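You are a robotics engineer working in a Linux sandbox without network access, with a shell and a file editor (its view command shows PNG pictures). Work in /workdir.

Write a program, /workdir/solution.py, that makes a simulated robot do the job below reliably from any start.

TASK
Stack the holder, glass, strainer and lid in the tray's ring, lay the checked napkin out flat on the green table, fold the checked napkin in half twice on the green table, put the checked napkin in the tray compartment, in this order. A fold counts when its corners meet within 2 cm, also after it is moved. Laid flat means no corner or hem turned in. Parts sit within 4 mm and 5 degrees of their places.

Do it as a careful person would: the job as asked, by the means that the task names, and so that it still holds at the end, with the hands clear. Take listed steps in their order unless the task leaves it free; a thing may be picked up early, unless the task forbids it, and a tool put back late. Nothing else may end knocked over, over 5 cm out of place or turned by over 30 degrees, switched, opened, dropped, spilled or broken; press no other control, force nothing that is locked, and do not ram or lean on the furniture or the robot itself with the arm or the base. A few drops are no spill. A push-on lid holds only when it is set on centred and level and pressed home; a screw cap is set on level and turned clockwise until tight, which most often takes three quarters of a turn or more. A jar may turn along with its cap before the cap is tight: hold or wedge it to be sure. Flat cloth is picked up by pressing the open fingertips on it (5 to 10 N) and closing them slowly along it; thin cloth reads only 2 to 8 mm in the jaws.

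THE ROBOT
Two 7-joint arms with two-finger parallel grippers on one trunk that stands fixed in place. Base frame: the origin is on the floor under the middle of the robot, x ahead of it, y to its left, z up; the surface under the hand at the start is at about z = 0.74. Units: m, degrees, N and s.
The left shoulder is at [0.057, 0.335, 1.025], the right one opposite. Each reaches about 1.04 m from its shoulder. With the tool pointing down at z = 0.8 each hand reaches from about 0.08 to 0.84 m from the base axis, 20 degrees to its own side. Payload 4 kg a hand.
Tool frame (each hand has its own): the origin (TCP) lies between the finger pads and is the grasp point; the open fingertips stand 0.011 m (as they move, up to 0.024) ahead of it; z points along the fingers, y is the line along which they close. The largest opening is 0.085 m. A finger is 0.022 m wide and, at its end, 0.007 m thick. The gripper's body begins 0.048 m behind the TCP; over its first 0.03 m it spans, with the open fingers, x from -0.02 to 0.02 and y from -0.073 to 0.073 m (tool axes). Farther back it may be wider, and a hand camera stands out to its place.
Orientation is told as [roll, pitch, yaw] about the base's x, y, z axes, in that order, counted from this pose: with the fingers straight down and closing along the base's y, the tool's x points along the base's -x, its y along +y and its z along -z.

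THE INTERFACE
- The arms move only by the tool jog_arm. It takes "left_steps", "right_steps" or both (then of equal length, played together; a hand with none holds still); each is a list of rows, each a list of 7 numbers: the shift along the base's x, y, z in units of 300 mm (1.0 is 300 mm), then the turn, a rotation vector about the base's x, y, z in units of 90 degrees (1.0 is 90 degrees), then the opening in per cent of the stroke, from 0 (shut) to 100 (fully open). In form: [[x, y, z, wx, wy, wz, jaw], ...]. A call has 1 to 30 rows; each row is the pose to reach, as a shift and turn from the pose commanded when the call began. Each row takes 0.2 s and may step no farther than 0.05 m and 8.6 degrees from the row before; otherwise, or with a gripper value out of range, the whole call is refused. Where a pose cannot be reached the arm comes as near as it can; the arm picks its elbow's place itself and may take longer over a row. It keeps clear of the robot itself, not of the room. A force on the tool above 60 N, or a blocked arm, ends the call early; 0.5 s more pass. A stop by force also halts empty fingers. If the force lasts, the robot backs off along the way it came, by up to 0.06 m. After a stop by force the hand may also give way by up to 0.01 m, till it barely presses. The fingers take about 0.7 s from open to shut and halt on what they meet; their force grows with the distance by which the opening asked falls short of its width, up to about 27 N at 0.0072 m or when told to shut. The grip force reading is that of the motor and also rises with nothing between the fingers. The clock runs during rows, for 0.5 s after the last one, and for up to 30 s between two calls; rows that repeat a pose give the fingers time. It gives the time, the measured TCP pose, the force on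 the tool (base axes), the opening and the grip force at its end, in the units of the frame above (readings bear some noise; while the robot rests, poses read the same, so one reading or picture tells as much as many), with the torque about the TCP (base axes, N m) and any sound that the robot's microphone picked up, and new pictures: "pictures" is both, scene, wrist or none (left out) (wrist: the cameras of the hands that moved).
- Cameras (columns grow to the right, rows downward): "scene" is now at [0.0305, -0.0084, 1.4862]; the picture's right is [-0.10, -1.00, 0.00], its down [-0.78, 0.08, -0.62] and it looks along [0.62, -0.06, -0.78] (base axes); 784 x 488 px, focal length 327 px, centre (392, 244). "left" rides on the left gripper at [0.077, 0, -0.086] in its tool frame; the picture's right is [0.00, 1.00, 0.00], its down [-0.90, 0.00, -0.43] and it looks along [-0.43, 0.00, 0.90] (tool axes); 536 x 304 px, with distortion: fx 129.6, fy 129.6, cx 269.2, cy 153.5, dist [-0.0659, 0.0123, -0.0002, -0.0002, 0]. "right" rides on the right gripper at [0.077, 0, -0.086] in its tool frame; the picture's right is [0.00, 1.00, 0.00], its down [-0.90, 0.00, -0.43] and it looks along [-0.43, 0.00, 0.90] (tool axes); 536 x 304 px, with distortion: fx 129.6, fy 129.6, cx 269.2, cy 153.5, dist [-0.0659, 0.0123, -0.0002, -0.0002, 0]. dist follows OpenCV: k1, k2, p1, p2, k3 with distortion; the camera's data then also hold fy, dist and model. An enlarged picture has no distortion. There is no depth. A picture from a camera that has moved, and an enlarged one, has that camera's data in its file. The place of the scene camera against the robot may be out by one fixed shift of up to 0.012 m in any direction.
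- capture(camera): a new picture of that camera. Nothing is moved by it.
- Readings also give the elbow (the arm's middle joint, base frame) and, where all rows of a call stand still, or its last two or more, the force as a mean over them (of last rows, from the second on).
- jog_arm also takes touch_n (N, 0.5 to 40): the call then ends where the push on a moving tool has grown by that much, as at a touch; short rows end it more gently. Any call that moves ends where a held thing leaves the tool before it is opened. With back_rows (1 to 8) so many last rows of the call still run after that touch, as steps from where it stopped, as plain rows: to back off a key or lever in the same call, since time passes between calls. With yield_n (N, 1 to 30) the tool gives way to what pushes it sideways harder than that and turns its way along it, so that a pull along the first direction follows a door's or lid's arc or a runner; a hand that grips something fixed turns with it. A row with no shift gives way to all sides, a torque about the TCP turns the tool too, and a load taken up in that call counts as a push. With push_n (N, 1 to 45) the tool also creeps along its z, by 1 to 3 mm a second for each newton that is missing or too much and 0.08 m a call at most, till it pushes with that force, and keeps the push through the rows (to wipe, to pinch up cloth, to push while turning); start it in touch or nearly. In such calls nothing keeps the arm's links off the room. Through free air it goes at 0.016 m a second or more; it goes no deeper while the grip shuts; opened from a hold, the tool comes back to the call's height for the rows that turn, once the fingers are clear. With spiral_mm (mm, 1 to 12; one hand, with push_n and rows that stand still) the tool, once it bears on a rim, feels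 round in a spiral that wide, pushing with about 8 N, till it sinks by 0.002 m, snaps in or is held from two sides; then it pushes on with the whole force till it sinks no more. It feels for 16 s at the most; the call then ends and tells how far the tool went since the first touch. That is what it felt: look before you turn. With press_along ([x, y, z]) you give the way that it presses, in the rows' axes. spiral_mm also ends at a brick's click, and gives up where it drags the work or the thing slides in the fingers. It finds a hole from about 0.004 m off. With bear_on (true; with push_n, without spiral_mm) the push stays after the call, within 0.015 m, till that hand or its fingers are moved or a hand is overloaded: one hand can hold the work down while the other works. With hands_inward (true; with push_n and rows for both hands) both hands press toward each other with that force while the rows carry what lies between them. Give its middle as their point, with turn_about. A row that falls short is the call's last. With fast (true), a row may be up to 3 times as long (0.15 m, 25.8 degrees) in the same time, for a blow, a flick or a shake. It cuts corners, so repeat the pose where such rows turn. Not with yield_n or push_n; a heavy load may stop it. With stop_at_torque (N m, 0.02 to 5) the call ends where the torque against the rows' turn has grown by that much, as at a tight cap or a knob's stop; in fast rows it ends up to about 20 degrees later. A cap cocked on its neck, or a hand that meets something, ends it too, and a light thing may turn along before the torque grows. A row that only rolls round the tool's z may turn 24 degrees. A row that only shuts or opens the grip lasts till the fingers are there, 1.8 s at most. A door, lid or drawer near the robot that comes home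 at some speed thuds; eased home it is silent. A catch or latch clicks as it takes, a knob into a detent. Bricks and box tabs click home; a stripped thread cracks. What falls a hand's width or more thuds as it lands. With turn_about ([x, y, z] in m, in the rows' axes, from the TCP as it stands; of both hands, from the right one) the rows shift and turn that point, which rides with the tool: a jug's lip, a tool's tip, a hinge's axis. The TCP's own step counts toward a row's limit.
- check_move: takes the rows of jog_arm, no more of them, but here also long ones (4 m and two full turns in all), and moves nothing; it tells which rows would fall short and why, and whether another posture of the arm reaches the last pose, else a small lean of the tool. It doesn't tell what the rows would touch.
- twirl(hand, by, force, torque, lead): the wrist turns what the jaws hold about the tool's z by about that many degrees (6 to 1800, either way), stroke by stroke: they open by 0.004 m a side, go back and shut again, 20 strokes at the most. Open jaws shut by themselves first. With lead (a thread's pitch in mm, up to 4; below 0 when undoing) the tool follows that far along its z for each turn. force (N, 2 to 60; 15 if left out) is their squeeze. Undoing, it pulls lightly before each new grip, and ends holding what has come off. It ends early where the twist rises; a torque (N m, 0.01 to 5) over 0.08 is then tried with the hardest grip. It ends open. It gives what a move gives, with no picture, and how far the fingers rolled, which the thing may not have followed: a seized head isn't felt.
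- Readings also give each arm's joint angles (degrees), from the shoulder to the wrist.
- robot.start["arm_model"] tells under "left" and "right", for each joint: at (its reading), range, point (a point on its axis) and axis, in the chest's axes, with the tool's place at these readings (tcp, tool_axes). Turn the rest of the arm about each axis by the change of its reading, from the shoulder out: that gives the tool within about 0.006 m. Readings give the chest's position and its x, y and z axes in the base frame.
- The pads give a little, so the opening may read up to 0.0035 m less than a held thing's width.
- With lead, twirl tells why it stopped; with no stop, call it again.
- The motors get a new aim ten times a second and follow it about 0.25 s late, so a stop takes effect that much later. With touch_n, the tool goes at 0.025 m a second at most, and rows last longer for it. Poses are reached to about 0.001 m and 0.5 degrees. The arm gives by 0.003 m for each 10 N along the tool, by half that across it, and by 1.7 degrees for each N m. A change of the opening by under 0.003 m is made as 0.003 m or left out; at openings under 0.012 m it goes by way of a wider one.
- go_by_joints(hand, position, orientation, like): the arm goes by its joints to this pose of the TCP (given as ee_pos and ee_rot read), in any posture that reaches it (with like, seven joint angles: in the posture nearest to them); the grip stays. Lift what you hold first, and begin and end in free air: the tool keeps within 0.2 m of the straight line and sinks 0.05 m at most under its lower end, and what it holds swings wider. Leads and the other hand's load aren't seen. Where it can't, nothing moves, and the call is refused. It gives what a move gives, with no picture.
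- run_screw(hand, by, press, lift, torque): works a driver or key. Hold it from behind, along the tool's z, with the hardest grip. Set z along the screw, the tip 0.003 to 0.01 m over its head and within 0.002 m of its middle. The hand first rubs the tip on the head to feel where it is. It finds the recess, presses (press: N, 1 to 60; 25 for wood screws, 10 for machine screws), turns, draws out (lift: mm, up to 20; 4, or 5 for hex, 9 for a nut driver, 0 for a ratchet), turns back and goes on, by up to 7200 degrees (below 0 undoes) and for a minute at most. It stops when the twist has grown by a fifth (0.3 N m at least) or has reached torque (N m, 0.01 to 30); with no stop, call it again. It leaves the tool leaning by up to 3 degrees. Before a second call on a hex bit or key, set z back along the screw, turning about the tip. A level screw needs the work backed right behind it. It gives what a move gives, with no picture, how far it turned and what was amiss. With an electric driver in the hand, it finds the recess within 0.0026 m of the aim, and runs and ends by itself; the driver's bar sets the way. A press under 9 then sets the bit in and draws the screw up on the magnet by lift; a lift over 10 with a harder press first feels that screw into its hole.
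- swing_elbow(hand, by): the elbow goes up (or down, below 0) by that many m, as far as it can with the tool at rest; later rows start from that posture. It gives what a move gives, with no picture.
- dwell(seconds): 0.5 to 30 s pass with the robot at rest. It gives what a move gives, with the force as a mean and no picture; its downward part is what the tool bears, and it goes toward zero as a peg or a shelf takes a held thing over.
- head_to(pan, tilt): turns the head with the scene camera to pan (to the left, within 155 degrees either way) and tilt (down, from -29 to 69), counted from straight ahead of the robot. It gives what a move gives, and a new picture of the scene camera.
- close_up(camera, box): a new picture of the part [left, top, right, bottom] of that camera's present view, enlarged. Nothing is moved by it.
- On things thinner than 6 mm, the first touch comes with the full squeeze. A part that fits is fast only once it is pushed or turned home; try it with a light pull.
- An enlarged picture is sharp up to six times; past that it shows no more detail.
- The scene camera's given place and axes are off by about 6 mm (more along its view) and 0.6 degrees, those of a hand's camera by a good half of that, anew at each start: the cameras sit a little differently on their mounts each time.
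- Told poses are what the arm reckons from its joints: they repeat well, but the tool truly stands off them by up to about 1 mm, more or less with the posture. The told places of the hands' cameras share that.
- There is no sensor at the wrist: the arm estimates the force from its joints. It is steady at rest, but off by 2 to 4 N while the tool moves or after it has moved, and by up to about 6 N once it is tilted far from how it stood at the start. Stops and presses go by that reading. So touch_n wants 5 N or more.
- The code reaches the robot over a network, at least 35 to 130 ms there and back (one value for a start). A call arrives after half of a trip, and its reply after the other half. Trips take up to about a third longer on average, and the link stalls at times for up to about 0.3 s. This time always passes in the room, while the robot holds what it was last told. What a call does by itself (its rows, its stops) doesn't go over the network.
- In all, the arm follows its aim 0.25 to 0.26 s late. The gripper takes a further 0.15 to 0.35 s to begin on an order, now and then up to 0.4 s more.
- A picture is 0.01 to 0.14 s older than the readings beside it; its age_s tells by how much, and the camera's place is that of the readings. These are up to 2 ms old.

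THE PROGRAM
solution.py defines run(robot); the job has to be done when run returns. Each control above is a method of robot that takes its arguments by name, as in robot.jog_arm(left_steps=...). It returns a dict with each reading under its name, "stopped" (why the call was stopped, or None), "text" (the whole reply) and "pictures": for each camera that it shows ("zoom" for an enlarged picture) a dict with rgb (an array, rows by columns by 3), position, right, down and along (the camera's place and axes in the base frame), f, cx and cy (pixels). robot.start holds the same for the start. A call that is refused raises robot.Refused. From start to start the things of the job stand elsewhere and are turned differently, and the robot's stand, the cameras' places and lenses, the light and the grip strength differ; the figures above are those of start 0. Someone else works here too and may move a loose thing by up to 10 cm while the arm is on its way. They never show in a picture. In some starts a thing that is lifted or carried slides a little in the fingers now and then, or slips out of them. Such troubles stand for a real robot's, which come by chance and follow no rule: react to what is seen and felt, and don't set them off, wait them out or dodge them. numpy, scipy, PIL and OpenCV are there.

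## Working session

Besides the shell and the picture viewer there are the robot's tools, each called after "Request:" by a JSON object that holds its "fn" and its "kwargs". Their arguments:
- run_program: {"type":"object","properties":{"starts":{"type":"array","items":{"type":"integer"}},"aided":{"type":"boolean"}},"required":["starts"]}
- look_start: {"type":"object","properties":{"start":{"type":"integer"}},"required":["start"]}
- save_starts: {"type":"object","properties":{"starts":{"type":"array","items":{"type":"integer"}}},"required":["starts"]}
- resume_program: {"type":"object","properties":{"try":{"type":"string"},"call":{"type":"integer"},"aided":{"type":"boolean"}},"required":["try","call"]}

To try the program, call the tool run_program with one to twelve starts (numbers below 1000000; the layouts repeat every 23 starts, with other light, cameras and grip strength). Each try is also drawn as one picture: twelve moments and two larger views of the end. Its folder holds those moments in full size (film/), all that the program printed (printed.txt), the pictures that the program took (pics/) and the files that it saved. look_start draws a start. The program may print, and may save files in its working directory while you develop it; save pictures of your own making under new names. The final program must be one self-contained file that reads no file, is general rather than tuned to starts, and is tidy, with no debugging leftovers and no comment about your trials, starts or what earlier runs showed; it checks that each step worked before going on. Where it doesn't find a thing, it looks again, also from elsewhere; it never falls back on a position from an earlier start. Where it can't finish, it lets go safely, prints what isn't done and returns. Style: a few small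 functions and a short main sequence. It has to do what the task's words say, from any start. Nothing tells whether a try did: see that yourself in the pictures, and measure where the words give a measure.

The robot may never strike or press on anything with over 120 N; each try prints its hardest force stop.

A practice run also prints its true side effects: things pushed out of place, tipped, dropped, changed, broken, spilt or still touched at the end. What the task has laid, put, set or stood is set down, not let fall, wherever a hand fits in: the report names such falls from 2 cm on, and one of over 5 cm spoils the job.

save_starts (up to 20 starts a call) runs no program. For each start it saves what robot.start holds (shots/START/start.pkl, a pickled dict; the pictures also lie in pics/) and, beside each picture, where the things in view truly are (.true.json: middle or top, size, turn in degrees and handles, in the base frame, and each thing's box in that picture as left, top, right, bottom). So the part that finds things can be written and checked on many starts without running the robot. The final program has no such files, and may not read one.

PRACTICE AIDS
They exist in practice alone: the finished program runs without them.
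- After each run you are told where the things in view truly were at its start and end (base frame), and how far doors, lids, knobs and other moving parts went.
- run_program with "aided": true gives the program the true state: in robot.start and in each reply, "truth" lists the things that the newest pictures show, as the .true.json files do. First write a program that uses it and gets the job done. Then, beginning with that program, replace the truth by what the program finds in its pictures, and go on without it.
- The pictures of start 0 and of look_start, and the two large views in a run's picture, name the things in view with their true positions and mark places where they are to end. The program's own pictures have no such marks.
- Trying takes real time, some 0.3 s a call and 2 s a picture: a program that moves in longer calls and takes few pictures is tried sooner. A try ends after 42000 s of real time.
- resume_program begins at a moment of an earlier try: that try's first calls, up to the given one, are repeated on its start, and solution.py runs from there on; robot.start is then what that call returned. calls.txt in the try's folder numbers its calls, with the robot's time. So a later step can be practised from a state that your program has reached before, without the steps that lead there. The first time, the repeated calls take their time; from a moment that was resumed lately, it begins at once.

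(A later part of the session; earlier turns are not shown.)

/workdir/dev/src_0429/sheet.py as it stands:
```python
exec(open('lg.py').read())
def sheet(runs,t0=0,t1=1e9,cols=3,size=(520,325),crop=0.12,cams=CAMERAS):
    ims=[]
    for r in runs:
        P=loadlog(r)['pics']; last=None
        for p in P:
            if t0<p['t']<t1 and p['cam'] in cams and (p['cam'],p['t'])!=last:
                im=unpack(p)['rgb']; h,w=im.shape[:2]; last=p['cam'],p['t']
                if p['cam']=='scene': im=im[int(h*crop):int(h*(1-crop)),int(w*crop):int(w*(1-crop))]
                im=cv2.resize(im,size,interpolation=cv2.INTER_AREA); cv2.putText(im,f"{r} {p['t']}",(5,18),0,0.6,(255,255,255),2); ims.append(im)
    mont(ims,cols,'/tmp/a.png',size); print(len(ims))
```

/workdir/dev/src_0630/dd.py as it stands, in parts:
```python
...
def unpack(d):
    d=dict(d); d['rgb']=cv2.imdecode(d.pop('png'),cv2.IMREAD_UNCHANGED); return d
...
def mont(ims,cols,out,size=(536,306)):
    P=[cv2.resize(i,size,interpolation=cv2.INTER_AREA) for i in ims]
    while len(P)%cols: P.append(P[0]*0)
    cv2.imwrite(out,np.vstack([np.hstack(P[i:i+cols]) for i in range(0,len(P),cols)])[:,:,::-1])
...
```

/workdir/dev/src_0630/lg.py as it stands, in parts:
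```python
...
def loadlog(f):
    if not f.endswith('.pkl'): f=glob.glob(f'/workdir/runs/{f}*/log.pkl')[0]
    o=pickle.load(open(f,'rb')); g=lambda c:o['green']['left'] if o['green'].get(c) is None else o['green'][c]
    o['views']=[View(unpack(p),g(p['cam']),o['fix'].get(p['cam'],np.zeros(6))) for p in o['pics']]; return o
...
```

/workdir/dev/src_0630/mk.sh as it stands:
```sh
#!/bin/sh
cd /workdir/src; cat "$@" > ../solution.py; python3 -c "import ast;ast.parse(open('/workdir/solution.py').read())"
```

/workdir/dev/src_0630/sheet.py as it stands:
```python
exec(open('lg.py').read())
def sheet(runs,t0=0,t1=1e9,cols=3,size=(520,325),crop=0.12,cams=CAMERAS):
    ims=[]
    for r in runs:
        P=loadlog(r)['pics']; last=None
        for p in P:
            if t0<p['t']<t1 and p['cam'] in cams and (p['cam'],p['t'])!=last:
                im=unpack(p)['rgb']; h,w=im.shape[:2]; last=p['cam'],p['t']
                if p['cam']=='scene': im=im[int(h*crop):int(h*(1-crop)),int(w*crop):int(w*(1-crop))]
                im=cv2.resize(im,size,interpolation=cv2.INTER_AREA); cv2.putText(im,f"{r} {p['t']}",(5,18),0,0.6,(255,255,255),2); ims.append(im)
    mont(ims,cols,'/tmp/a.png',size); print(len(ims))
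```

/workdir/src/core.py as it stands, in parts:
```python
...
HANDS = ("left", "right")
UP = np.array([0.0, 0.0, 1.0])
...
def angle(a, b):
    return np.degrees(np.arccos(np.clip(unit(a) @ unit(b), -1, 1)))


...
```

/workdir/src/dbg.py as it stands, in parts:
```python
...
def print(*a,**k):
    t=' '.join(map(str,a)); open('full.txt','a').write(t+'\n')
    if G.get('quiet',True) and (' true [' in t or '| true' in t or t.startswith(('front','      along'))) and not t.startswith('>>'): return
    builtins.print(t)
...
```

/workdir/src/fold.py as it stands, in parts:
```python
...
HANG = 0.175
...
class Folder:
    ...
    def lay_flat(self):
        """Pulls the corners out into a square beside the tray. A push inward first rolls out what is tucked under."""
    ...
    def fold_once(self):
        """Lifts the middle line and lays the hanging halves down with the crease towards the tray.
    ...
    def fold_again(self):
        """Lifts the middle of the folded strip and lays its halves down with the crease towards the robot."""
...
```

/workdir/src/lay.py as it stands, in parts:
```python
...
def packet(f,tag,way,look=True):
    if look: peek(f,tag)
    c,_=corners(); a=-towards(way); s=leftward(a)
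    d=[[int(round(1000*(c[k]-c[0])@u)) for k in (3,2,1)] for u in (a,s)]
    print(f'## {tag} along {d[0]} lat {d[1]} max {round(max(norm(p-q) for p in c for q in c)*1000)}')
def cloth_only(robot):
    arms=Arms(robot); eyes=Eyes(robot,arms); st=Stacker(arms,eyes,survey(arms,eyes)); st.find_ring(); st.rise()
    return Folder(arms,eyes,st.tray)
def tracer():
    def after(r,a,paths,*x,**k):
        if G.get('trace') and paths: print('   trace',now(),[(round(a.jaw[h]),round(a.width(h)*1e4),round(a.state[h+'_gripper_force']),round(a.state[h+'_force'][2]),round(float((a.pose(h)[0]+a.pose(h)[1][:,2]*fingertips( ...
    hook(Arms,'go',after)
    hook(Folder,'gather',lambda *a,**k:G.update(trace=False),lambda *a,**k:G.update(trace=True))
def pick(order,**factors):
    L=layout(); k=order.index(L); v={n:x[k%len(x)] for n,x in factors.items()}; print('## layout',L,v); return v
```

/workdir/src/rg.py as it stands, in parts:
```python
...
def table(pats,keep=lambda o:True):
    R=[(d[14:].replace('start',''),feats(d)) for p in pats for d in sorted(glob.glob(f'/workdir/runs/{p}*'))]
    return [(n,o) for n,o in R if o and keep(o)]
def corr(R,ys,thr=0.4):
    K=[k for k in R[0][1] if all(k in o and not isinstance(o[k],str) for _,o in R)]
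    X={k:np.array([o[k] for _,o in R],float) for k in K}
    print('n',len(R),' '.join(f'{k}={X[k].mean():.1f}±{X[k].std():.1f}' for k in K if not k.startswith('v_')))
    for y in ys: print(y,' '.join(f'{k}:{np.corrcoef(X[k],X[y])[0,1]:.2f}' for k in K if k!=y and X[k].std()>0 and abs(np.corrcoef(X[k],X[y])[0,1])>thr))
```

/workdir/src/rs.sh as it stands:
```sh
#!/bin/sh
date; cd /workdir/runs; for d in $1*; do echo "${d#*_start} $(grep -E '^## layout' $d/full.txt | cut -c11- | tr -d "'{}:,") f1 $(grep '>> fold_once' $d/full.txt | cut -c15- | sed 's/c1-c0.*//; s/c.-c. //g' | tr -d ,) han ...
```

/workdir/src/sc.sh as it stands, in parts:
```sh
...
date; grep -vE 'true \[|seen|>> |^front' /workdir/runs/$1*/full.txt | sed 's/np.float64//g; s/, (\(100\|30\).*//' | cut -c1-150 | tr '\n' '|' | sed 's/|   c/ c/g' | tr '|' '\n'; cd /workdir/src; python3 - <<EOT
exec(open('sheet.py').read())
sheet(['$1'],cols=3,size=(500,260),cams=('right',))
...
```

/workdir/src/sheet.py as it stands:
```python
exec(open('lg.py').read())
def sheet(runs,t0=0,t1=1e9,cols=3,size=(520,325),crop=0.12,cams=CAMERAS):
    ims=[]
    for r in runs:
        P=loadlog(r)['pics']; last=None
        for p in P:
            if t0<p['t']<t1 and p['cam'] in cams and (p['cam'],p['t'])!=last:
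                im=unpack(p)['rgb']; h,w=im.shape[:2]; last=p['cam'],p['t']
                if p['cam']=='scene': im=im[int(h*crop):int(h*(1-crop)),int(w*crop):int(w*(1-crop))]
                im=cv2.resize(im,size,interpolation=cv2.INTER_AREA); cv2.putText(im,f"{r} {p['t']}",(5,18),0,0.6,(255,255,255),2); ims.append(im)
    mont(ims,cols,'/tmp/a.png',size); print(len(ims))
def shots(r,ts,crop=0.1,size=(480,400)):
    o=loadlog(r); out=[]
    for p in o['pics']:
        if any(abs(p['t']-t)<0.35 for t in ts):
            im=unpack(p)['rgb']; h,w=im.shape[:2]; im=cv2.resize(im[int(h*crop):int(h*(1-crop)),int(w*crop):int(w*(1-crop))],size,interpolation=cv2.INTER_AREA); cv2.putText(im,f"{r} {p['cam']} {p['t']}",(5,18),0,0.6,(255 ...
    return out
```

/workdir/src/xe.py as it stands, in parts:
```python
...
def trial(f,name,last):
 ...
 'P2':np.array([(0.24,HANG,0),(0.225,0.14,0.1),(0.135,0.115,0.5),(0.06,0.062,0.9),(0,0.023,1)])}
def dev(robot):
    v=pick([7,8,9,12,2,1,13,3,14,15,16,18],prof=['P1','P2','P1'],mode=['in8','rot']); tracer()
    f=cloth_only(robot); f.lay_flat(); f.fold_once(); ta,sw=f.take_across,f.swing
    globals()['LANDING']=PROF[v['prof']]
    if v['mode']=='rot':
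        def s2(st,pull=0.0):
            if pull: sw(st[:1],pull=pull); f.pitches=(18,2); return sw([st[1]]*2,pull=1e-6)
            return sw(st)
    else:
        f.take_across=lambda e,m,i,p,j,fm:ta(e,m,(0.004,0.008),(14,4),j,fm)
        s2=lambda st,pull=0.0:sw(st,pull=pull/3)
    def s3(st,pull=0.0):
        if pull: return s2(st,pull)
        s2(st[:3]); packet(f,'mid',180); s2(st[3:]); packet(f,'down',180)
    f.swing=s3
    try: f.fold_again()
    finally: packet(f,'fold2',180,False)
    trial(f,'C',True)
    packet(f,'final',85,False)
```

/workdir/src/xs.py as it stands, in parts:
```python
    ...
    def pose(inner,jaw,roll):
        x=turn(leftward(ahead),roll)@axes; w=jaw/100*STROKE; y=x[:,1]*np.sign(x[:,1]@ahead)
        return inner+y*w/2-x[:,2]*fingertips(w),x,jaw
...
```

Request:
{"fn": "run_program", "kwargs": {"starts": [260,261,262,265,255,254,266,256,267,268,269,271], "aided": true}}

```text
start 260: the program ran to its end; ended at 166 s after 104 calls; force stops 0; side effects: none; picture: runs/090_start260/film.png
truly, at the start (base frame, m): glass holder middle [0.737, 0.384, 0.781], turned 103.0 degrees; tea glass middle [0.612, 0.44, 0.795], turned 26.0 degrees; tea strainer middle [0.5, 0.398, 0.783], turned -90.0 degrees; strainer lid middle [0.416, 0.385, 0.766], turned 75.0 degrees; checked napkin middle [0.581, -0.125, 0.751], its own corners [[0.513, 0.02, 0.741], [0.383, -0.137, 0.741], [0.66, -0.237, 0.741], [0.778, -0.106, 0.741]], 57% lying open; green table top [0.715, 0.11, 0.74], turned -90.0 degrees; tray compartment top [0.528, 0.195, 0.746], turned -90.0 degrees; narrow board middle [0.58, 0.4, 0.746], turned -90.0 degrees; tea tray middle [0.58, 0.195, 0.75], turned -90.0 degrees
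truly, at the end (base frame, m): glass holder middle [0.737, 0.384, 0.781], turned 103.0 degrees; tea glass middle [0.612, 0.44, 0.795], turned 26.0 degrees; tea strainer middle [0.5, 0.398, 0.783], turned -90.0 degrees; strainer lid middle [0.416, 0.385, 0.766], turned 75.0 degrees; checked napkin middle [0.52, 0.198, 0.749], its own corners [[0.441, 0.122, 0.747], [0.455, 0.116, 0.751], [0.456, 0.118, 0.75], [0.447, 0.117, 0.747]], 27% lying open; green table top [0.715, 0.11, 0.74], turned -90.0 degrees; tray compartment top [0.528, 0.195, 0.746], turned -90.0 degrees; narrow board middle [0.58, 0.4, 0.746], turned -90.0 degrees; tea tray middle [0.58, 0.195, 0.75], turned -90.0 degrees

start 261: the program ran to its end; ended at 155 s after 103 calls; force stops 0; side effects: none; picture: runs/090_start261/film.png
truly, at the start (base frame, m): glass holder middle [0.71, 0.41, 0.781], turned -175.0 degrees; tea glass middle [0.607, 0.386, 0.795], turned -93.0 degrees; tea strainer middle [0.524, 0.389, 0.783], turned -93.0 degrees; strainer lid middle [0.405, 0.379, 0.764], turned -83.0 degrees; checked napkin middle [0.64, -0.091, 0.752], its own corners [[0.557, 0.015, 0.741], [0.445, -0.126, 0.741], [0.732, -0.193, 0.741], [0.834, -0.049, 0.741]], 56% lying open; green table top [0.715, 0.11, 0.74], turned -90.0 degrees; tray compartment top [0.528, 0.195, 0.746], turned -90.0 degrees; narrow board middle [0.579, 0.387, 0.746], turned -93.0 degrees; tea tray middle [0.58, 0.195, 0.75], turned -90.0 degrees
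truly, at the end (base frame, m): glass holder middle [0.71, 0.41, 0.781], turned -175.0 degrees; tea glass middle [0.607, 0.386, 0.795], turned -93.0 degrees; tea strainer middle [0.524, 0.389, 0.783], turned -93.0 degrees; strainer lid middle [0.405, 0.379, 0.764], turned -83.0 degrees; checked napkin middle [0.52, 0.202, 0.749], its own corners [[0.447, 0.121, 0.747], [0.456, 0.12, 0.751], [0.454, 0.124, 0.749], [0.447, 0.121, 0.748]], 26% lying open; green table top [0.715, 0.11, 0.74], turned -90.0 degrees; tray compartment top [0.528, 0.195, 0.746], turned -90.0 degrees; narrow board middle [0.579, 0.387, 0.746], turned -93.0 degrees; tea tray middle [0.58, 0.195, 0.75], turned -90.0 degrees

start 262: the program ran to its end; ended at 138 s after 101 calls; force stops 0; side effects: none; picture: runs/090_start262/film.png
truly, at the start (base frame, m): glass holder middle [0.715, 0.295, 0.781], turned 126.0 degrees; tea glass middle [0.617, 0.291, 0.795], turned -89.0 degrees; tea strainer middle [0.509, 0.339, 0.783], turned -1.0 degrees; strainer lid middle [0.416, 0.312, 0.764], turned -89.0 degrees; checked napkin middle [0.666, -0.23, 0.751], its own corners [[0.591, -0.117, 0.74], [0.469, -0.248, 0.741], [0.751, -0.339, 0.741], [0.862, -0.201, 0.741]], 56% lying open; green table top [0.715, 0.01, 0.74], turned -90.0 degrees; tray compartment top [0.528, 0.095, 0.746], turned -90.0 degrees; narrow board middle [0.589, 0.291, 0.746], turned -89.0 degrees; tea tray middle [0.58, 0.095, 0.75], turned -90.0 degrees
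truly, at the end (base frame, m): glass holder middle [0.715, 0.295, 0.781], turned 126.0 degrees; tea glass middle [0.617, 0.291, 0.795], turned -89.0 degrees; tea strainer middle [0.509, 0.339, 0.783], turned -1.0 degrees; strainer lid middle [0.416, 0.312, 0.764], turned -89.0 degrees; checked napkin middle [0.52, 0.106, 0.749], its own corners [[0.444, 0.027, 0.747], [0.461, 0.02, 0.75], [0.464, 0.023, 0.749], [0.449, 0.021, 0.747]], 27% lying open; green table top [0.715, 0.01, 0.74], turned -90.0 degrees; tray compartment top [0.528, 0.095, 0.746], turned -90.0 degrees; narrow board middle [0.589, 0.291, 0.746], turned -89.0 degrees; tea tray middle [0.58, 0.095, 0.75], turned -90.0 degrees

start 265: the program ran to its end; ended at 164 s after 103 calls; force stops 0; side effects: none; picture: runs/090_start265/film.png
truly, at the start (base frame, m): glass holder middle [0.774, 0.299, 0.781], turned 52.0 degrees; tea glass middle [0.666, 0.276, 0.795], turned 157.0 degrees; tea strainer middle [0.568, 0.302, 0.783], turned -88.0 degrees; strainer lid middle [0.478, 0.36, 0.763], turned 128.0 degrees; checked napkin middle [0.677, -0.258, 0.752], its own corners [[0.564, -0.18, 0.74], [0.504, -0.352, 0.741], [0.796, -0.327, 0.741], [0.849, -0.158, 0.741]], 57% lying open; green table top [0.765, 0.01, 0.74], turned -90.0 degrees; tray compartment top [0.578, 0.095, 0.746], turned -90.0 degrees; tea tray middle [0.63, 0.095, 0.75], turned -90.0 degrees; narrow board middle [0.623, 0.304, 0.746], turned -88.0 degrees
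truly, at the end (base frame, m): glass holder middle [0.774, 0.299, 0.781], turned 52.0 degrees; tea glass middle [0.666, 0.276, 0.795], turned 157.0 degrees; tea strainer middle [0.568, 0.302, 0.783], turned -88.0 degrees; strainer lid middle [0.478, 0.36, 0.763], turned 128.0 degrees; checked napkin middle [0.567, 0.103, 0.749], its own corners [[0.488, 0.029, 0.747], [0.5, 0.022, 0.75], [0.504, 0.024, 0.749], [0.492, 0.022, 0.747]], 27% lying open; green table top [0.765, 0.01, 0.74], turned -90.0 degrees; tray compartment top [0.577, 0.095, 0.746], turned -90.0 degrees; narrow board middle [0.623, 0.304, 0.746], turned -88.0 degrees; tea tray middle [0.63, 0.095, 0.75], turned -90.0 degrees

start 255: the program ran to its end; ended at 160 s after 102 calls; force stops 0; side effects: none; picture: runs/090_start255/film.png
truly, at the start (base frame, m): glass holder middle [0.749, 0.306, 0.781], turned 66.0 degrees; tea glass middle [0.658, 0.25, 0.795], turned -90.0 degrees; tea strainer middle [0.575, 0.25, 0.783], turned -90.0 degrees; strainer lid middle [0.496, 0.31, 0.763], turned -103.0 degrees; checked napkin middle [0.634, -0.294, 0.752], its own corners [[0.567, -0.177, 0.741], [0.437, -0.3, 0.741], [0.71, -0.409, 0.741], [0.832, -0.28, 0.741]], 56% lying open; green table top [0.765, -0.04, 0.74], turned -90.0 degrees; tray compartment top [0.578, 0.045, 0.746], turned -90.0 degrees; narrow board middle [0.63, 0.25, 0.746], turned -90.0 degrees; tea tray middle [0.63, 0.045, 0.75], turned -90.0 degrees
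truly, at the end (base frame, m): glass holder middle [0.749, 0.306, 0.781], turned 66.0 degrees; tea glass middle [0.658, 0.25, 0.795], turned -90.0 degrees; tea strainer middle [0.575, 0.25, 0.783], turned -90.0 degrees; strainer lid middle [0.496, 0.31, 0.763], turned -103.0 degrees; checked napkin middle [0.55, 0.048, 0.751], its own corners [[0.468, -0.006, 0.763], [0.471, -0.008, 0.764], [0.465, -0.006, 0.77], [0.466, -0.011, 0.766]], 26% lying open; green table top [0.765, -0.04, 0.74], turned -90.0 degrees; tray compartment top [0.577, 0.045, 0.746], turned -90.0 degrees; narrow board middle [0.63, 0.25, 0.746], turned -90.0 degrees; tea tray middle [0.63, 0.045, 0.75], turned -90.0 degrees

start 254: the program ran to its end; ended at 163 s after 106 calls; force stops 0; side effects: none; picture: runs/090_start254/film.png
truly, at the start (base frame, m): glass holder middle [0.712, 0.372, 0.774], turned 6.0 degrees; tea glass middle [0.578, 0.415, 0.795], turned -13.0 degrees; tea strainer middle [0.47, 0.384, 0.783], turned -90.0 degrees; strainer lid middle [0.389, 0.403, 0.766], turned 74.0 degrees; checked napkin middle [0.562, -0.107, 0.751], its own corners [[0.485, 0.031, 0.741], [0.366, -0.135, 0.741], [0.649, -0.214, 0.741], [0.757, -0.072, 0.741]], 57% lying open; green table top [0.665, 0.11, 0.74], turned -90.0 degrees; tray compartment top [0.478, 0.195, 0.746], turned -90.0 degrees; narrow board middle [0.525, 0.384, 0.746], turned -90.0 degrees; tea tray middle [0.53, 0.195, 0.75], turned -90.0 degrees
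truly, at the end (base frame, m): glass holder middle [0.712, 0.372, 0.774], turned 6.0 degrees; tea glass middle [0.578, 0.415, 0.795], turned -13.0 degrees; tea strainer middle [0.47, 0.384, 0.783], turned -90.0 degrees; strainer lid middle [0.389, 0.403, 0.766], turned 74.0 degrees; checked napkin middle [0.473, 0.2, 0.749], its own corners [[0.396, 0.118, 0.747], [0.412, 0.116, 0.753], [0.413, 0.118, 0.749], [0.406, 0.113, 0.748]], 28% lying open; green table top [0.665, 0.11, 0.74], turned -90.0 degrees; tray compartment top [0.478, 0.195, 0.746], turned -90.0 degrees; narrow board middle [0.525, 0.384, 0.746], turned -90.0 degrees; tea tray middle [0.53, 0.195, 0.75], turned -90.0 degrees

start 266: the program ran to its end; ended at 185 s after 117 calls; force stops 0; side effects: none; picture: runs/090_start266/film.png
truly, at the start (base frame, m): glass holder middle [0.77, 0.455, 0.781], turned 69.0 degrees; tea glass middle [0.665, 0.453, 0.795], turned -23.0 degrees; tea strainer middle [0.564, 0.425, 0.783], turned 158.0 degrees; strainer lid middle [0.464, 0.401, 0.766], turned 140.0 degrees; checked napkin middle [0.675, -0.157, 0.751], its own corners [[0.626, -0.03, 0.74], [0.479, -0.138, 0.741], [0.734, -0.281, 0.741], [0.873, -0.17, 0.741]], 57% lying open; green table top [0.765, 0.11, 0.74], turned -90.0 degrees; tray compartment top [0.578, 0.195, 0.746], turned -90.0 degrees; narrow board middle [0.628, 0.409, 0.746], turned -86.0 degrees; tea tray middle [0.63, 0.195, 0.75], turned -90.0 degrees
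truly, at the end (base frame, m): glass holder middle [0.77, 0.455, 0.781], turned 69.0 degrees; tea glass middle [0.665, 0.453, 0.795], turned -23.0 degrees; tea strainer middle [0.564, 0.425, 0.783], turned 158.0 degrees; strainer lid middle [0.464, 0.401, 0.766], turned 140.0 degrees; checked napkin middle [0.564, 0.193, 0.75], its own corners [[0.49, 0.123, 0.747], [0.499, 0.122, 0.752], [0.493, 0.104, 0.749], [0.488, 0.115, 0.748]], 28% lying open; green table top [0.765, 0.11, 0.74], turned -90.0 degrees; tray compartment top [0.578, 0.195, 0.746], turned -90.0 degrees; narrow board middle [0.628, 0.409, 0.746], turned -86.0 degrees; tea tray middle [0.63, 0.195, 0.75], turned -90.0 degrees

start 256: the program ran to its end; ended at 153 s after 102 calls; force stops 0; side effects: none; picture: runs/090_start256/film.png
truly, at the start (base frame, m): glass holder middle [0.725, 0.345, 0.781], turned -28.0 degrees; tea glass middle [0.616, 0.324, 0.795], turned -86.0 degrees; tea strainer middle [0.533, 0.319, 0.783], turned -86.0 degrees; strainer lid middle [0.447, 0.345, 0.766], turned 120.0 degrees; checked napkin middle [0.639, -0.208, 0.752], its own corners [[0.576, -0.089, 0.74], [0.441, -0.213, 0.741], [0.714, -0.323, 0.741], [0.837, -0.195, 0.741]], 56% lying open; green table top [0.715, 0.01, 0.74], turned -90.0 degrees; tray compartment top [0.528, 0.095, 0.746], turned -90.0 degrees; narrow board middle [0.588, 0.322, 0.746], turned -86.0 degrees; tea tray middle [0.58, 0.095, 0.75], turned -90.0 degrees
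truly, at the end (base frame, m): glass holder middle [0.725, 0.345, 0.781], turned -28.0 degrees; tea glass middle [0.616, 0.324, 0.795], turned -86.0 degrees; tea strainer middle [0.533, 0.319, 0.783], turned -86.0 degrees; strainer lid middle [0.447, 0.345, 0.766], turned 120.0 degrees; checked napkin middle [0.523, 0.099, 0.749], its own corners [[0.448, 0.02, 0.747], [0.459, 0.016, 0.751], [0.465, 0.017, 0.75], [0.453, 0.014, 0.747]], 27% lying open; green table top [0.715, 0.01, 0.74], turned -90.0 degrees; tray compartment top [0.528, 0.095, 0.746], turned -90.0 degrees; narrow board middle [0.588, 0.322, 0.746], turned -86.0 degrees; tea tray middle [0.58, 0.095, 0.75], turned -90.0 degrees

start 267: the program ran to its end; ended at 143 s after 101 calls; force stops 0; side effects: none; picture: runs/090_start267/film.png
truly, at the start (base frame, m): glass holder middle [0.764, 0.26, 0.781], turned -87.0 degrees; tea glass middle [0.672, 0.261, 0.795], turned -87.0 degrees; tea strainer middle [0.589, 0.257, 0.783], turned -87.0 degrees; strainer lid middle [0.481, 0.268, 0.766], turned 101.0 degrees; checked napkin middle [0.684, -0.291, 0.752], its own corners [[0.587, -0.195, 0.741], [0.495, -0.349, 0.741], [0.787, -0.382, 0.741], [0.871, -0.226, 0.741]], 57% lying open; green table top [0.765, -0.04, 0.74], turned -90.0 degrees; tray compartment top [0.578, 0.045, 0.746], turned -90.0 degrees; tea tray middle [0.63, 0.045, 0.75], turned -90.0 degrees; narrow board middle [0.644, 0.259, 0.746], turned -87.0 degrees
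truly, at the end (base frame, m): glass holder middle [0.764, 0.26, 0.781], turned -87.0 degrees; tea glass middle [0.672, 0.261, 0.795], turned -87.0 degrees; tea strainer middle [0.589, 0.257, 0.783], turned -87.0 degrees; strainer lid middle [0.481, 0.268, 0.766], turned 101.0 degrees; checked napkin middle [0.571, 0.053, 0.749], its own corners [[0.493, -0.022, 0.747], [0.506, -0.03, 0.75], [0.506, -0.028, 0.749], [0.494, -0.025, 0.747]], 27% lying open; green table top [0.765, -0.04, 0.74], turned -90.0 degrees; tray compartment top [0.578, 0.045, 0.746], turned -90.0 degrees; narrow board middle [0.644, 0.259, 0.746], turned -87.0 degrees; tea tray middle [0.63, 0.045, 0.75], turned -90.0 degrees

start 268: the program ran to its end; ended at 143 s after 100 calls; force stops 0; side effects: none; picture: runs/090_start268/film.png
truly, at the start (base frame, m): glass holder middle [0.69, 0.277, 0.781], turned -94.0 degrees; tea glass middle [0.608, 0.27, 0.795], turned 1.0 degrees; tea strainer middle [0.516, 0.293, 0.783], turned -94.0 degrees; strainer lid middle [0.441, 0.298, 0.766], turned -94.0 degrees; checked napkin middle [0.603, -0.328, 0.752], its own corners [[0.53, -0.214, 0.74], [0.406, -0.346, 0.741], [0.685, -0.437, 0.741], [0.799, -0.302, 0.741]], 57% lying open; green table top [0.715, -0.04, 0.74], turned -90.0 degrees; tray compartment top [0.528, 0.045, 0.746], turned -90.0 degrees; narrow board middle [0.571, 0.29, 0.746], turned -94.0 degrees; tea tray middle [0.58, 0.045, 0.75], turned -90.0 degrees
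truly, at the end (base frame, m): glass holder middle [0.69, 0.277, 0.781], turned -94.0 degrees; tea glass middle [0.608, 0.27, 0.795], turned 1.0 degrees; tea strainer middle [0.516, 0.293, 0.783], turned -94.0 degrees; strainer lid middle [0.441, 0.298, 0.766], turned -94.0 degrees; checked napkin middle [0.522, 0.051, 0.749], its own corners [[0.445, -0.028, 0.747], [0.462, -0.035, 0.751], [0.467, -0.033, 0.749], [0.455, -0.036, 0.747]], 27% lying open; green table top [0.715, -0.04, 0.74], turned -90.0 degrees; tray compartment top [0.527, 0.045, 0.746], turned -90.0 degrees; narrow board middle [0.571, 0.29, 0.746], turned -94.0 degrees; tea tray middle [0.58, 0.045, 0.75], turned -90.0 degrees

start 269: the program ran to its end; ended at 159 s after 103 calls; force stops 0; side effects: none; picture: runs/090_start269/film.png
truly, at the start (base frame, m): glass holder middle [0.771, 0.412, 0.78], turned 177.0 degrees; tea glass middle [0.633, 0.53, 0.769], turned -175.0 degrees; tea strainer middle [0.545, 0.398, 0.783], turned -89.0 degrees; strainer lid middle [0.461, 0.374, 0.766], turned 121.0 degrees; checked napkin middle [0.626, -0.146, 0.752], its own corners [[0.54, -0.042, 0.741], [0.433, -0.187, 0.741], [0.721, -0.245, 0.741], [0.818, -0.098, 0.741]], 56% lying open; green table top [0.715, 0.11, 0.74], turned -90.0 degrees; tray compartment top [0.528, 0.195, 0.746], turned -90.0 degrees; narrow board middle [0.6, 0.399, 0.746], turned -89.0 degrees; tea tray middle [0.58, 0.195, 0.75], turned -90.0 degrees
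truly, at the end (base frame, m): glass holder middle [0.771, 0.412, 0.78], turned 177.0 degrees; tea glass middle [0.633, 0.53, 0.769], turned -175.0 degrees; tea strainer middle [0.545, 0.398, 0.783], turned -89.0 degrees; strainer lid middle [0.461, 0.374, 0.766], turned 121.0 degrees; checked napkin middle [0.523, 0.198, 0.749], its own corners [[0.449, 0.12, 0.747], [0.46, 0.113, 0.751], [0.46, 0.118, 0.749], [0.452, 0.115, 0.747]], 27% lying open; green table top [0.715, 0.11, 0.74], turned -90.0 degrees; tray compartment top [0.527, 0.195, 0.746], turned -90.0 degrees; narrow board middle [0.6, 0.399, 0.746], turned -89.0 degrees; tea tray middle [0.58, 0.195, 0.75], turned -90.0 degrees

start 271: the program ran to its end; ended at 148 s after 100 calls; force stops 0; side effects: none; picture: runs/090_start271/film.png
truly, at the start (base frame, m): glass holder middle [0.75, 0.275, 0.779], turned -130.0 degrees; tea glass middle [0.632, 0.266, 0.795], turned -11.0 degrees; tea strainer middle [0.518, 0.256, 0.783], turned -95.0 degrees; strainer lid middle [0.443, 0.262, 0.766], turned -95.0 degrees; checked napkin middle [0.634, -0.264, 0.751], its own corners [[0.577, -0.142, 0.741], [0.436, -0.257, 0.741], [0.7, -0.382, 0.741], [0.832, -0.264, 0.741]], 56% lying open; green table top [0.715, -0.04, 0.74], turned -90.0 degrees; tray compartment top [0.528, 0.045, 0.746], turned -90.0 degrees; narrow board middle [0.572, 0.251, 0.746], turned -95.0 degrees; tea tray middle [0.58, 0.045, 0.75], turned -90.0 degrees
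truly, at the end (base frame, m): glass holder middle [0.75, 0.275, 0.779], turned -130.0 degrees; tea glass middle [0.632, 0.266, 0.795], turned -11.0 degrees; tea strainer middle [0.518, 0.256, 0.783], turned -95.0 degrees; strainer lid middle [0.443, 0.262, 0.766], turned -95.0 degrees; checked napkin middle [0.524, 0.049, 0.749], its own corners [[0.449, -0.034, 0.748], [0.464, -0.033, 0.752], [0.463, -0.033, 0.75], [0.456, -0.038, 0.748]], 28% lying open; green table top [0.715, -0.04, 0.74], turned -90.0 degrees; tray compartment top [0.527, 0.045, 0.746], turned -90.0 degrees; narrow board middle [0.572, 0.251, 0.746], turned -95.0 degrees; tea tray middle [0.58, 0.045, 0.75], turned -90.0 degrees
```

```bash
cd /workdir/src; ./rs.sh 090
```

```text
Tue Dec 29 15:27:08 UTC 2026
254 1 prof P1 mode rot f1 [1 -3 0] [1 1 -4]  hang  [1 -1 -4] [0 0 -1] [14 7 -2]  mid [27 28 27] [8 11 9] max 30|down [14 15 14] [11 14 12] max 21|fold2 [13 14 13] [11 14 12] max 20|scoop C w 29@35   1.07 top 0.762 max 17|final [4 -1 1] [10 17 16] max 17|
255 2 prof P2 mode in8 f1 [0 -1 0] [1 1 0]  hang  [1 -14 -4] [-1 -8 0] [18 -4 -2]  mid [23 24 29] [-2 -9 8] max 30|down [13 14 16] [0 -7 6] max 18|fold2 [14 14 17] [0 -7 6] max 18|scoop C w 29@8   1.02 top 0.77 max 9|final [5 0 2] [-2 -3 3] max 9|
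256 3 prof P2 mode rot f1 [0 -7 0] [1 1 -2]  hang  [0 -1 -8] [2 8 -2] [10 2 -4]  mid [12 16 11] [1 9 0] max 18|down [11 13 11] [5 13 4] max 18|fold2 [10 13 10] [5 13 4] max 18|scoop C w 27@31   1.07 top 0.759 max 18|final [6 2 3] [6 17 11] max 18|
260 7 prof P1 mode in8 f1 [0 -7 0] [3 0 0]  hang  [1 -1 -1] [-5 6 -2] [19 4 -4]  mid [26 31 29] [3 9 4] max 32|down [13 17 17] [7 13 10] max 22|fold2 [13 17 17] [7 14 10] max 22|scoop C w 30@25   1.07 top 0.761 max 16|final [4 3 5] [6 15 14] max 16|
261 8 prof P2 mode rot f1 [-3 1 0] [-3 2 -1]  hang  [2 -3 -2] [-1 4 2] [8 -2 -1]  mid [4 6 9] [-2 -1 -4] max 10|down [2 1 5] [-2 1 0] max 6|fold2 [2 1 5] [-2 1 0] max 6|scoop C w 28@30   1.05 top 0.763 max 10|final [0 -4 0] [0 7 9] max 10|
262 9 prof P1 mode in8 f1 [0 -8 0] [0 1 -1]  hang  [-1 -6 -1] [1 10 -1] [42 -3 -6]  mid [22 32 30] [1 10 3] max 34|down [11 19 20] [4 17 11] max 26|fold2 [10 18 19] [5 17 11] max 25|scoop C w 29@36   1.07 top 0.76 max 20|final [6 2 5] [6 20 18] max 20|
265 12 prof P1 mode rot f1 [-5 -6 -1] [2 0 -1]  hang  [3 1 -11] [2 8 -4] [15 6 -9]  mid [18 25 20] [2 11 4] max 27|down [16 20 16] [6 16 9] max 26|fold2 [15 18 15] [6 15 8] max 24|scoop C w 29@38   1.07 top 0.76 max 17|final [7 4 6] [5 16 13] max 17|
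266 13 prof P1 mode in8 f1 [2 -4 0] [4 -2 -4]  hang  [-2 -12 0] [-21 -13 -4] [29 3 -1]  mid [31 38 39] [-2 6 23] max 45|down [12 19 20] [-2 4 21] max 29|fold2 [12 18 18] [-2 4 20] max 28|scoop C w 19@15   1.11 top 0.767 max 19|final [8 19 0] [-1 5 9] max 19|
267 14 prof P1 mode in8 f1 [-1 -6 -1] [2 0 -2]  hang  [4 -3 -2] [1 5 -1] [11 4 -8]  mid [18 30 27] [-2 4 -2] max 30|down [9 20 20] [2 7 5] max 21|fold2 [8 19 20] [1 7 5] max 21|scoop C w 30@31   1.05 top 0.761 max 16|final [3 5 7] [1 13 14] max 16|
268 15 prof P1 mode rot f1 [1 -8 0] [4 2 0]  hang  [1 -1 -5] [0 4 -1] [17 5 -4]  mid [21 26 22] [4 12 6] max 29|down [17 19 17] [10 18 13] max 26|fold2 [16 18 16] [9 18 12] max 26|scoop C w 30@44   1.06 top 0.762 max 23|final [7 3 5] [11 22 18] max 23|
269 16 prof P2 mode in8 f1 [-1 -7 -1] [1 0 -1]  hang  [0 1 -7] [1 5 -2] [8 3 -6]  mid [14 16 19] [3 5 2] max 19|down [12 13 16] [5 8 7] max 18|fold2 [12 12 15] [4 8 6] max 16|scoop C w 27@26   1.06 top 0.76 max 14|final [5 1 6] [3 11 12] max 14|
271 18 prof P1 mode rot f1 [0 -3 0] [5 4 0]  hang  [2 -5 -3] [-1 -2 0] [9 6 -1]  mid [24 25 25] [2 7 8] max 26|down [12 11 10] [6 10 11] max 15|fold2 [11 10 10] [6 10 11] max 15|scoop C w 48@4   1.06 top 0.761 max 16|final [3 -2 -2] [7 14 15] max 16|
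```

```bash
cd /workdir/src; cat lg.py | head -20; grep -E " (mid|down|hang) true" ../runs/090_start{254,268,261}/full.txt | cut -c9-150; python3 - <<'EOF'
exec(open('sheet.py').read())
ims=[]
for r in ['090_start254','090_start268','090_start261']:
    o=loadlog(r); N=[n for n in o['notes'] if n['tag'] in('hang','mid','down')][-3:]
    for n in N:
        im=unpack(o['pics'][n['n']-1])['rgb']; h,w=im.shape[:2]; im=cv2.resize(im[int(h*.12):int(h*.88),int(w*.12):int(w*.88)],(520,400),interpolation=cv2.INTER_AREA); cv2.putText(im,r[-3:]+n['tag'],(5,18),0,0.6,(255,255,255),2); ims.append(im)
mont(ims,3,'/tmp/a.png',(520,400))
EOF
```

```text
exec(''.join(open(f).read() for f in open('ALL').read().split()))
import sys,time,glob; from dd import *
np.set_printoptions(precision=4,suppress=True,linewidth=150)
def loadlog(f):
    if not f.endswith('.pkl'): f=glob.glob(f'/workdir/runs/{f}*/log.pkl')[0]
    o=pickle.load(open(f,'rb')); g=lambda c:o['green']['left'] if o['green'].get(c) is None else o['green'][c]
    o['views']=[View(unpack(p),g(p['cam']),o['fix'].get(p['cam'],np.zeros(6))) for p in o['pics']]; return o
SH={s.name:s for s in PARTS}
def rgb(v): return (v.image*[100,120,100]).clip(0,255).astype(np.uint8).copy()
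def draw(v,sh,foot,ax,n=400,half=0.06):
    c=foot+ax*sh.height/2; u=v.project(c); s=half*v.f/norm(c-v.position); k=n/(2*s)
    M=np.array([[k,0,n/2-k*u[0]],[0,k,n/2-k*u[1]]]); im=(cv2.warpAffine(v.image,M,(n,n),flags=cv2.INTER_CUBIC)*[100,120,100]).clip(0,255).astype(np.uint8).copy()
    d=v.position-foot; e=unit(d-(d@ax)*ax); P=sh.marks@np.array([e,np.cross(ax,e),ax,foot])
    e=np.degrees(np.arctan2(d@ax-sh.height/2,norm(d-(d@ax)*ax))); W=sh.weights(norm(c-v.position))[int((e+92)/4)]
    for u,w in zip(v.project(P)*k+M[:,2],W):
        if w>0.0003 and np.isfinite(u).all() and abs(u).max()<1e4: cv2.circle(im,tuple(map(int,u.round())),1,(255,0,255),-1)
    return im
090_start254/full.txt:82.6 hang true [[0.524, 0.036, 0.769], [0.5, -0.28, 0.771], [0.501, -0.278, 0.77], [0.524, 0.033, 0.767]] sides [317.   
090_start254/full.txt:117.7 hang true [[0.484, -0.329, 0.774], [0.498, -0.322, 0.772], [0.498, -0.322, 0.771], [0.485, -0.33, 0.77]] sides [16
090_start254/full.txt:121.7 mid true [[0.742, -0.337, 0.741], [0.769, -0.328, 0.742], [0.77, -0.326, 0.741], [0.769, -0.329, 0.741]] sides [28
090_start254/full.txt:124.2 down true [[0.685, -0.338, 0.741], [0.699, -0.326, 0.747], [0.7, -0.324, 0.743], [0.699, -0.327, 0.741]] sides [19
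090_start268/full.txt:68.9 hang true [[0.574, -0.113, 0.769], [0.556, -0.424, 0.77], [0.557, -0.425, 0.769], [0.574, -0.114, 0.765]] sides [31
090_start268/full.txt:102.4 hang true [[0.53, -0.348, 0.776], [0.547, -0.343, 0.772], [0.547, -0.339, 0.771], [0.531, -0.349, 0.771]] sides [1
090_start268/full.txt:105.6 mid true [[0.748, -0.354, 0.741], [0.77, -0.348, 0.742], [0.774, -0.342, 0.741], [0.769, -0.35, 0.741]] sides [23.
090_start268/full.txt:107.8 down true [[0.684, -0.354, 0.741], [0.701, -0.341, 0.744], [0.703, -0.336, 0.743], [0.701, -0.344, 0.741]] sides [
090_start261/full.txt:75.2 hang true [[0.57, 0.035, 0.771], [0.554, -0.277, 0.767], [0.555, -0.276, 0.768], [0.571, 0.037, 0.767]] sides [312.
090_start261/full.txt:110.2 hang true [[0.541, -0.33, 0.775], [0.549, -0.332, 0.774], [0.548, -0.328, 0.776], [0.543, -0.333, 0.773]] sides [8
090_start261/full.txt:114.2 mid true [[0.742, -0.329, 0.741], [0.751, -0.333, 0.743], [0.748, -0.33, 0.742], [0.746, -0.331, 0.742]] sides [10
090_start261/full.txt:116.5 down true [[0.694, -0.33, 0.741], [0.699, -0.33, 0.744], [0.695, -0.329, 0.743], [0.696, -0.332, 0.742]] sides [6.
```

View /tmp/a.png

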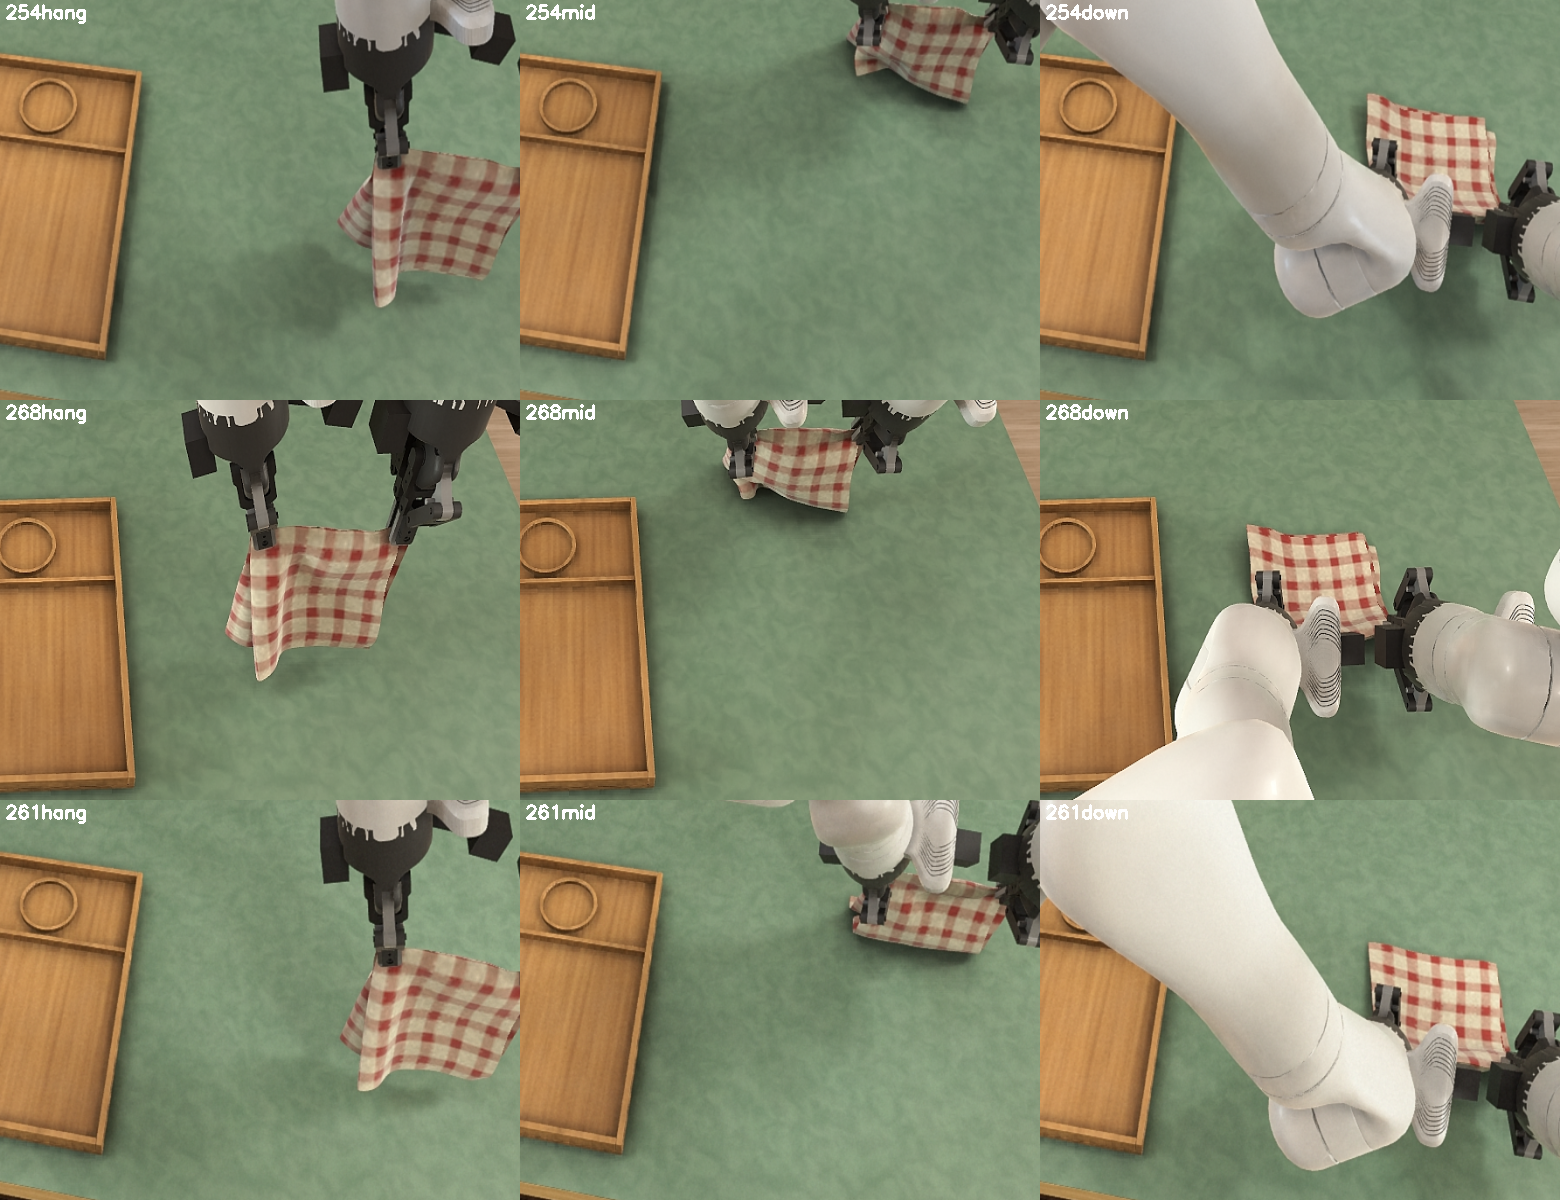

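```bash
cd /workdir/src; python3 - <<'EOF'
exec(open('rg.py').read())
R=table(['088','089','090'],lambda o:o['mx']<32)
for m in (None,'rot','in'):
    S=[o for n,o in R if (o.get('v_mode') or 'None').startswith(str(m))]
    print(m,len(S),' '.join(f'{k}={np.mean([o[k] for o in S]):.1f}±{np.std([o[k] for o in S]):.1f}' for k in 'hz3 hz2 hz10 hy3 hy2 hy10 hx10 pin'.split()))
R=table(['084','088','089','090'],lambda o:o['mx']<32 and o.get('v_jaw',50)==50)
for y,xs in (('a1',lambda o:[o['hz10']]),('a3',lambda o:[o['hz3']]),('a2',lambda o:[o['hz10']+o['hz2']]),('l1',lambda o:[o['hy10']]),('l2',lambda o:[o['hy10']+o['hy2']]),('l3',lambda o:[o['hy3']])):
    X=np.array([[1,*xs(o),o.get('v_prof')=='P1',o.get('v_prof')=='P2',o.get('v_roll')==57,o.get('v_mode','')[:2]=='in',o.get('v_mode')=='rot',o['hx10']-20] for n,o in R],float); Y=np.array([o[y] for n,o in R]); b=np.linalg.lstsq(X,Y,rcond=None)[0]
    print(y,'const,hang,P1,P2,57,in,rot,sep',b,'res',np.std(Y-X@b).round(1))
corr([r for r in R if r[1].get('v_mode','')[:2]!='in'],['hz3','hz10','hy2','hy10'],0.35)
EOF
```

```text
None 10 hz3=-5.6±2.1 hz2=-5.1±1.3 hz10=0.3±3.0 hy3=-1.1±2.3 hy2=5.9±4.3 hy10=1.8±2.4 hx10=18.0±7.2 pin=-0.2±1.7
rot 10 hz3=-5.0±3.0 hz2=-0.7±1.5 hz10=-2.8±2.9 hy3=-2.1±2.0 hy2=4.1±3.1 hy10=3.7±2.8 hx10=12.6±2.8 pin=-0.1±1.6
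in 14 hz3=-2.9±2.3 hz2=-2.1±1.4 hz10=-4.0±2.3 hy3=-5.6±5.7 hy2=1.9±6.8 hy10=0.1±3.7 hx10=18.9±9.6 pin=1.2±3.3
a1 const,hang,P1,P2,57,in,rot,sep [ 8.43 -1.04  3.55  0.73 -2.34  1.76 -2.78  0.03] res 2.5
a3 const,hang,P1,P2,57,in,rot,sep [ 1.85 -1.3   4.8  -0.04 -0.17  2.83 -0.36  0.04] res 2.2
a2 const,hang,P1,P2,57,in,rot,sep [ 5.43 -1.07  4.25  0.5  -2.49  0.96 -0.39  0.02] res 2.8
l1 const,hang,P1,P2,57,in,rot,sep [2.11 0.47 5.76 2.03 1.01 1.95 0.95 0.16] res 3.1
l2 const,hang,P1,P2,57,in,rot,sep [ 4.18  0.64  5.07  0.76  2.21 -2.1   0.54  0.19] res 3.0
l3 const,hang,P1,P2,57,in,rot,sep [ 3.25  0.42  4.23  0.91 -1.44 -1.24 -0.07 -0.  ] res 2.6
n 26 f1x3=-0.5±2.5 f1x2=2.4±2.1 f1y3=-5.0±2.8 f1y2=0.9±1.1 f1y10=-7.1±3.1 stag=-9.3±7.8 width=161.4±0.9 yaw=-0.8±0.6 wl=3.8±1.3 wr=4.6±1.2 drl=0.5±0.8 drr=0.7±0.7 pin=-0.1±1.7 top=26.3±1.9 hz3=-5.5±2.5 hz2=-3.7±3.2 hy3=-1.3±2.8 hy2=5.5±4.6 hx10=17.3±7.4 hy10=2.5±3.4 hz10=-0.7±3.3 hx3=1.1±1.2 hx2=-1.4±4.3 a3=9.5±4.5 a2=10.2±5.4 a1=8.2±5.0 l3=3.1±3.8 l2=10.2±4.5 l1=4.4±4.2 l21=5.8±4.7 mx=15.7±5.5
hz3 f1x3:0.48 f1y2:0.42 f1y10:0.52 wr:-0.64 drr:-0.35 hz2:0.42 hy3:-0.39 hy2:-0.64 hz10:0.56 a3:-0.77 a2:-0.79 a1:-0.58 l3:-0.45 l2:-0.62 l21:-0.70 mx:-0.75
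hz10 f1y3:0.46 f1y10:0.53 hz3:0.56 hz2:-0.44 hx2:-0.37 a3:-0.63 a2:-0.67 a1:-0.84 l3:-0.38 l2:-0.51 l1:-0.36 mx:-0.65
hy2 f1x3:-0.62 f1x2:-0.52 f1y10:-0.43 width:-0.37 wr:0.63 drr:0.40 hz3:-0.64 hz2:-0.52 hy3:0.50 hy10:-0.69 a3:0.39 l2:0.41 l1:-0.56 l21:0.90
hy10 f1x3:0.45 f1x2:0.60 width:0.38 hy2:-0.69 l1:0.78 l21:-0.64
```

```bash
cd /workdir/src; python3 - <<'EOF'
s=open('xe.py').read()
s=s[:s.index('PROF=')]+'''def dev(robot):
    v=pick([7,8,9,12,2,1,13,3,14,15,16,18],mode=['base','rot','in8'],jaw=[44,50],len=[22,22,19,19]); tracer()
    f=cloth_only(robot); f.lay_flat(); f.fold_once(); ta,sw,ld=f.take_across,f.swing,f.lay_down
    globals()['LANDING']=np.array([(0.22,HANG,0),(0.185,0.14,0.2),(0.11,0.082,0.6),(0.04,0.042,1),(0,0.031,1)] if v['len']==22 else [(0.19,HANG,0),(0.16,0.14,0.15),(0.09,0.082,0.55),(0.025,0.042,0.95),(0,0.031,1)])
    f.lay_down=lambda end,way,ahead,first,last:ld(end+[0.05,0,0],way,ahead,first,(68,68))
    f.take_across=lambda e,m,i,p,j,fm:ta(e,m,*(((0.004,0.008),(14,4)) if v['mode']=='in8' else (i,p)),v['jaw'],fm)
    if v['mode']=='rot':
        def s2(st,pull=0.0):
            if pull: sw(st[:1],pull=pull); f.pitches=(18,2); return sw([st[1]]*2,pull=1e-6)
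            return sw(st)
    else: s2=lambda st,pull=0.0:sw(st,pull=pull/(3 if v['mode']=='in8' else 1))
    def s3(st,pull=0.0):
        s2(st,pull)
        if not pull: print('## lean',[round(angle(f.arms.pose(h)[1][:,2],-UP)) for h in HANDS])
    f.swing=s3
    try: f.fold_again()
    finally: packet(f,'fold2',180,False)
    trial(f,'C',True)
    packet(f,'final',85,False)
'''
open('xe.py','w').write(s)
EOF
./mk.sh $(cat ALL) dbg.py lay.py xs.py xe.py; python3 -c "print([276+l for l in [7,8,9,12,2,1,13,3,14,15,16,18]])"
```

```text
[283, 284, 285, 288, 278, 277, 289, 279, 290, 291, 292, 294]
```

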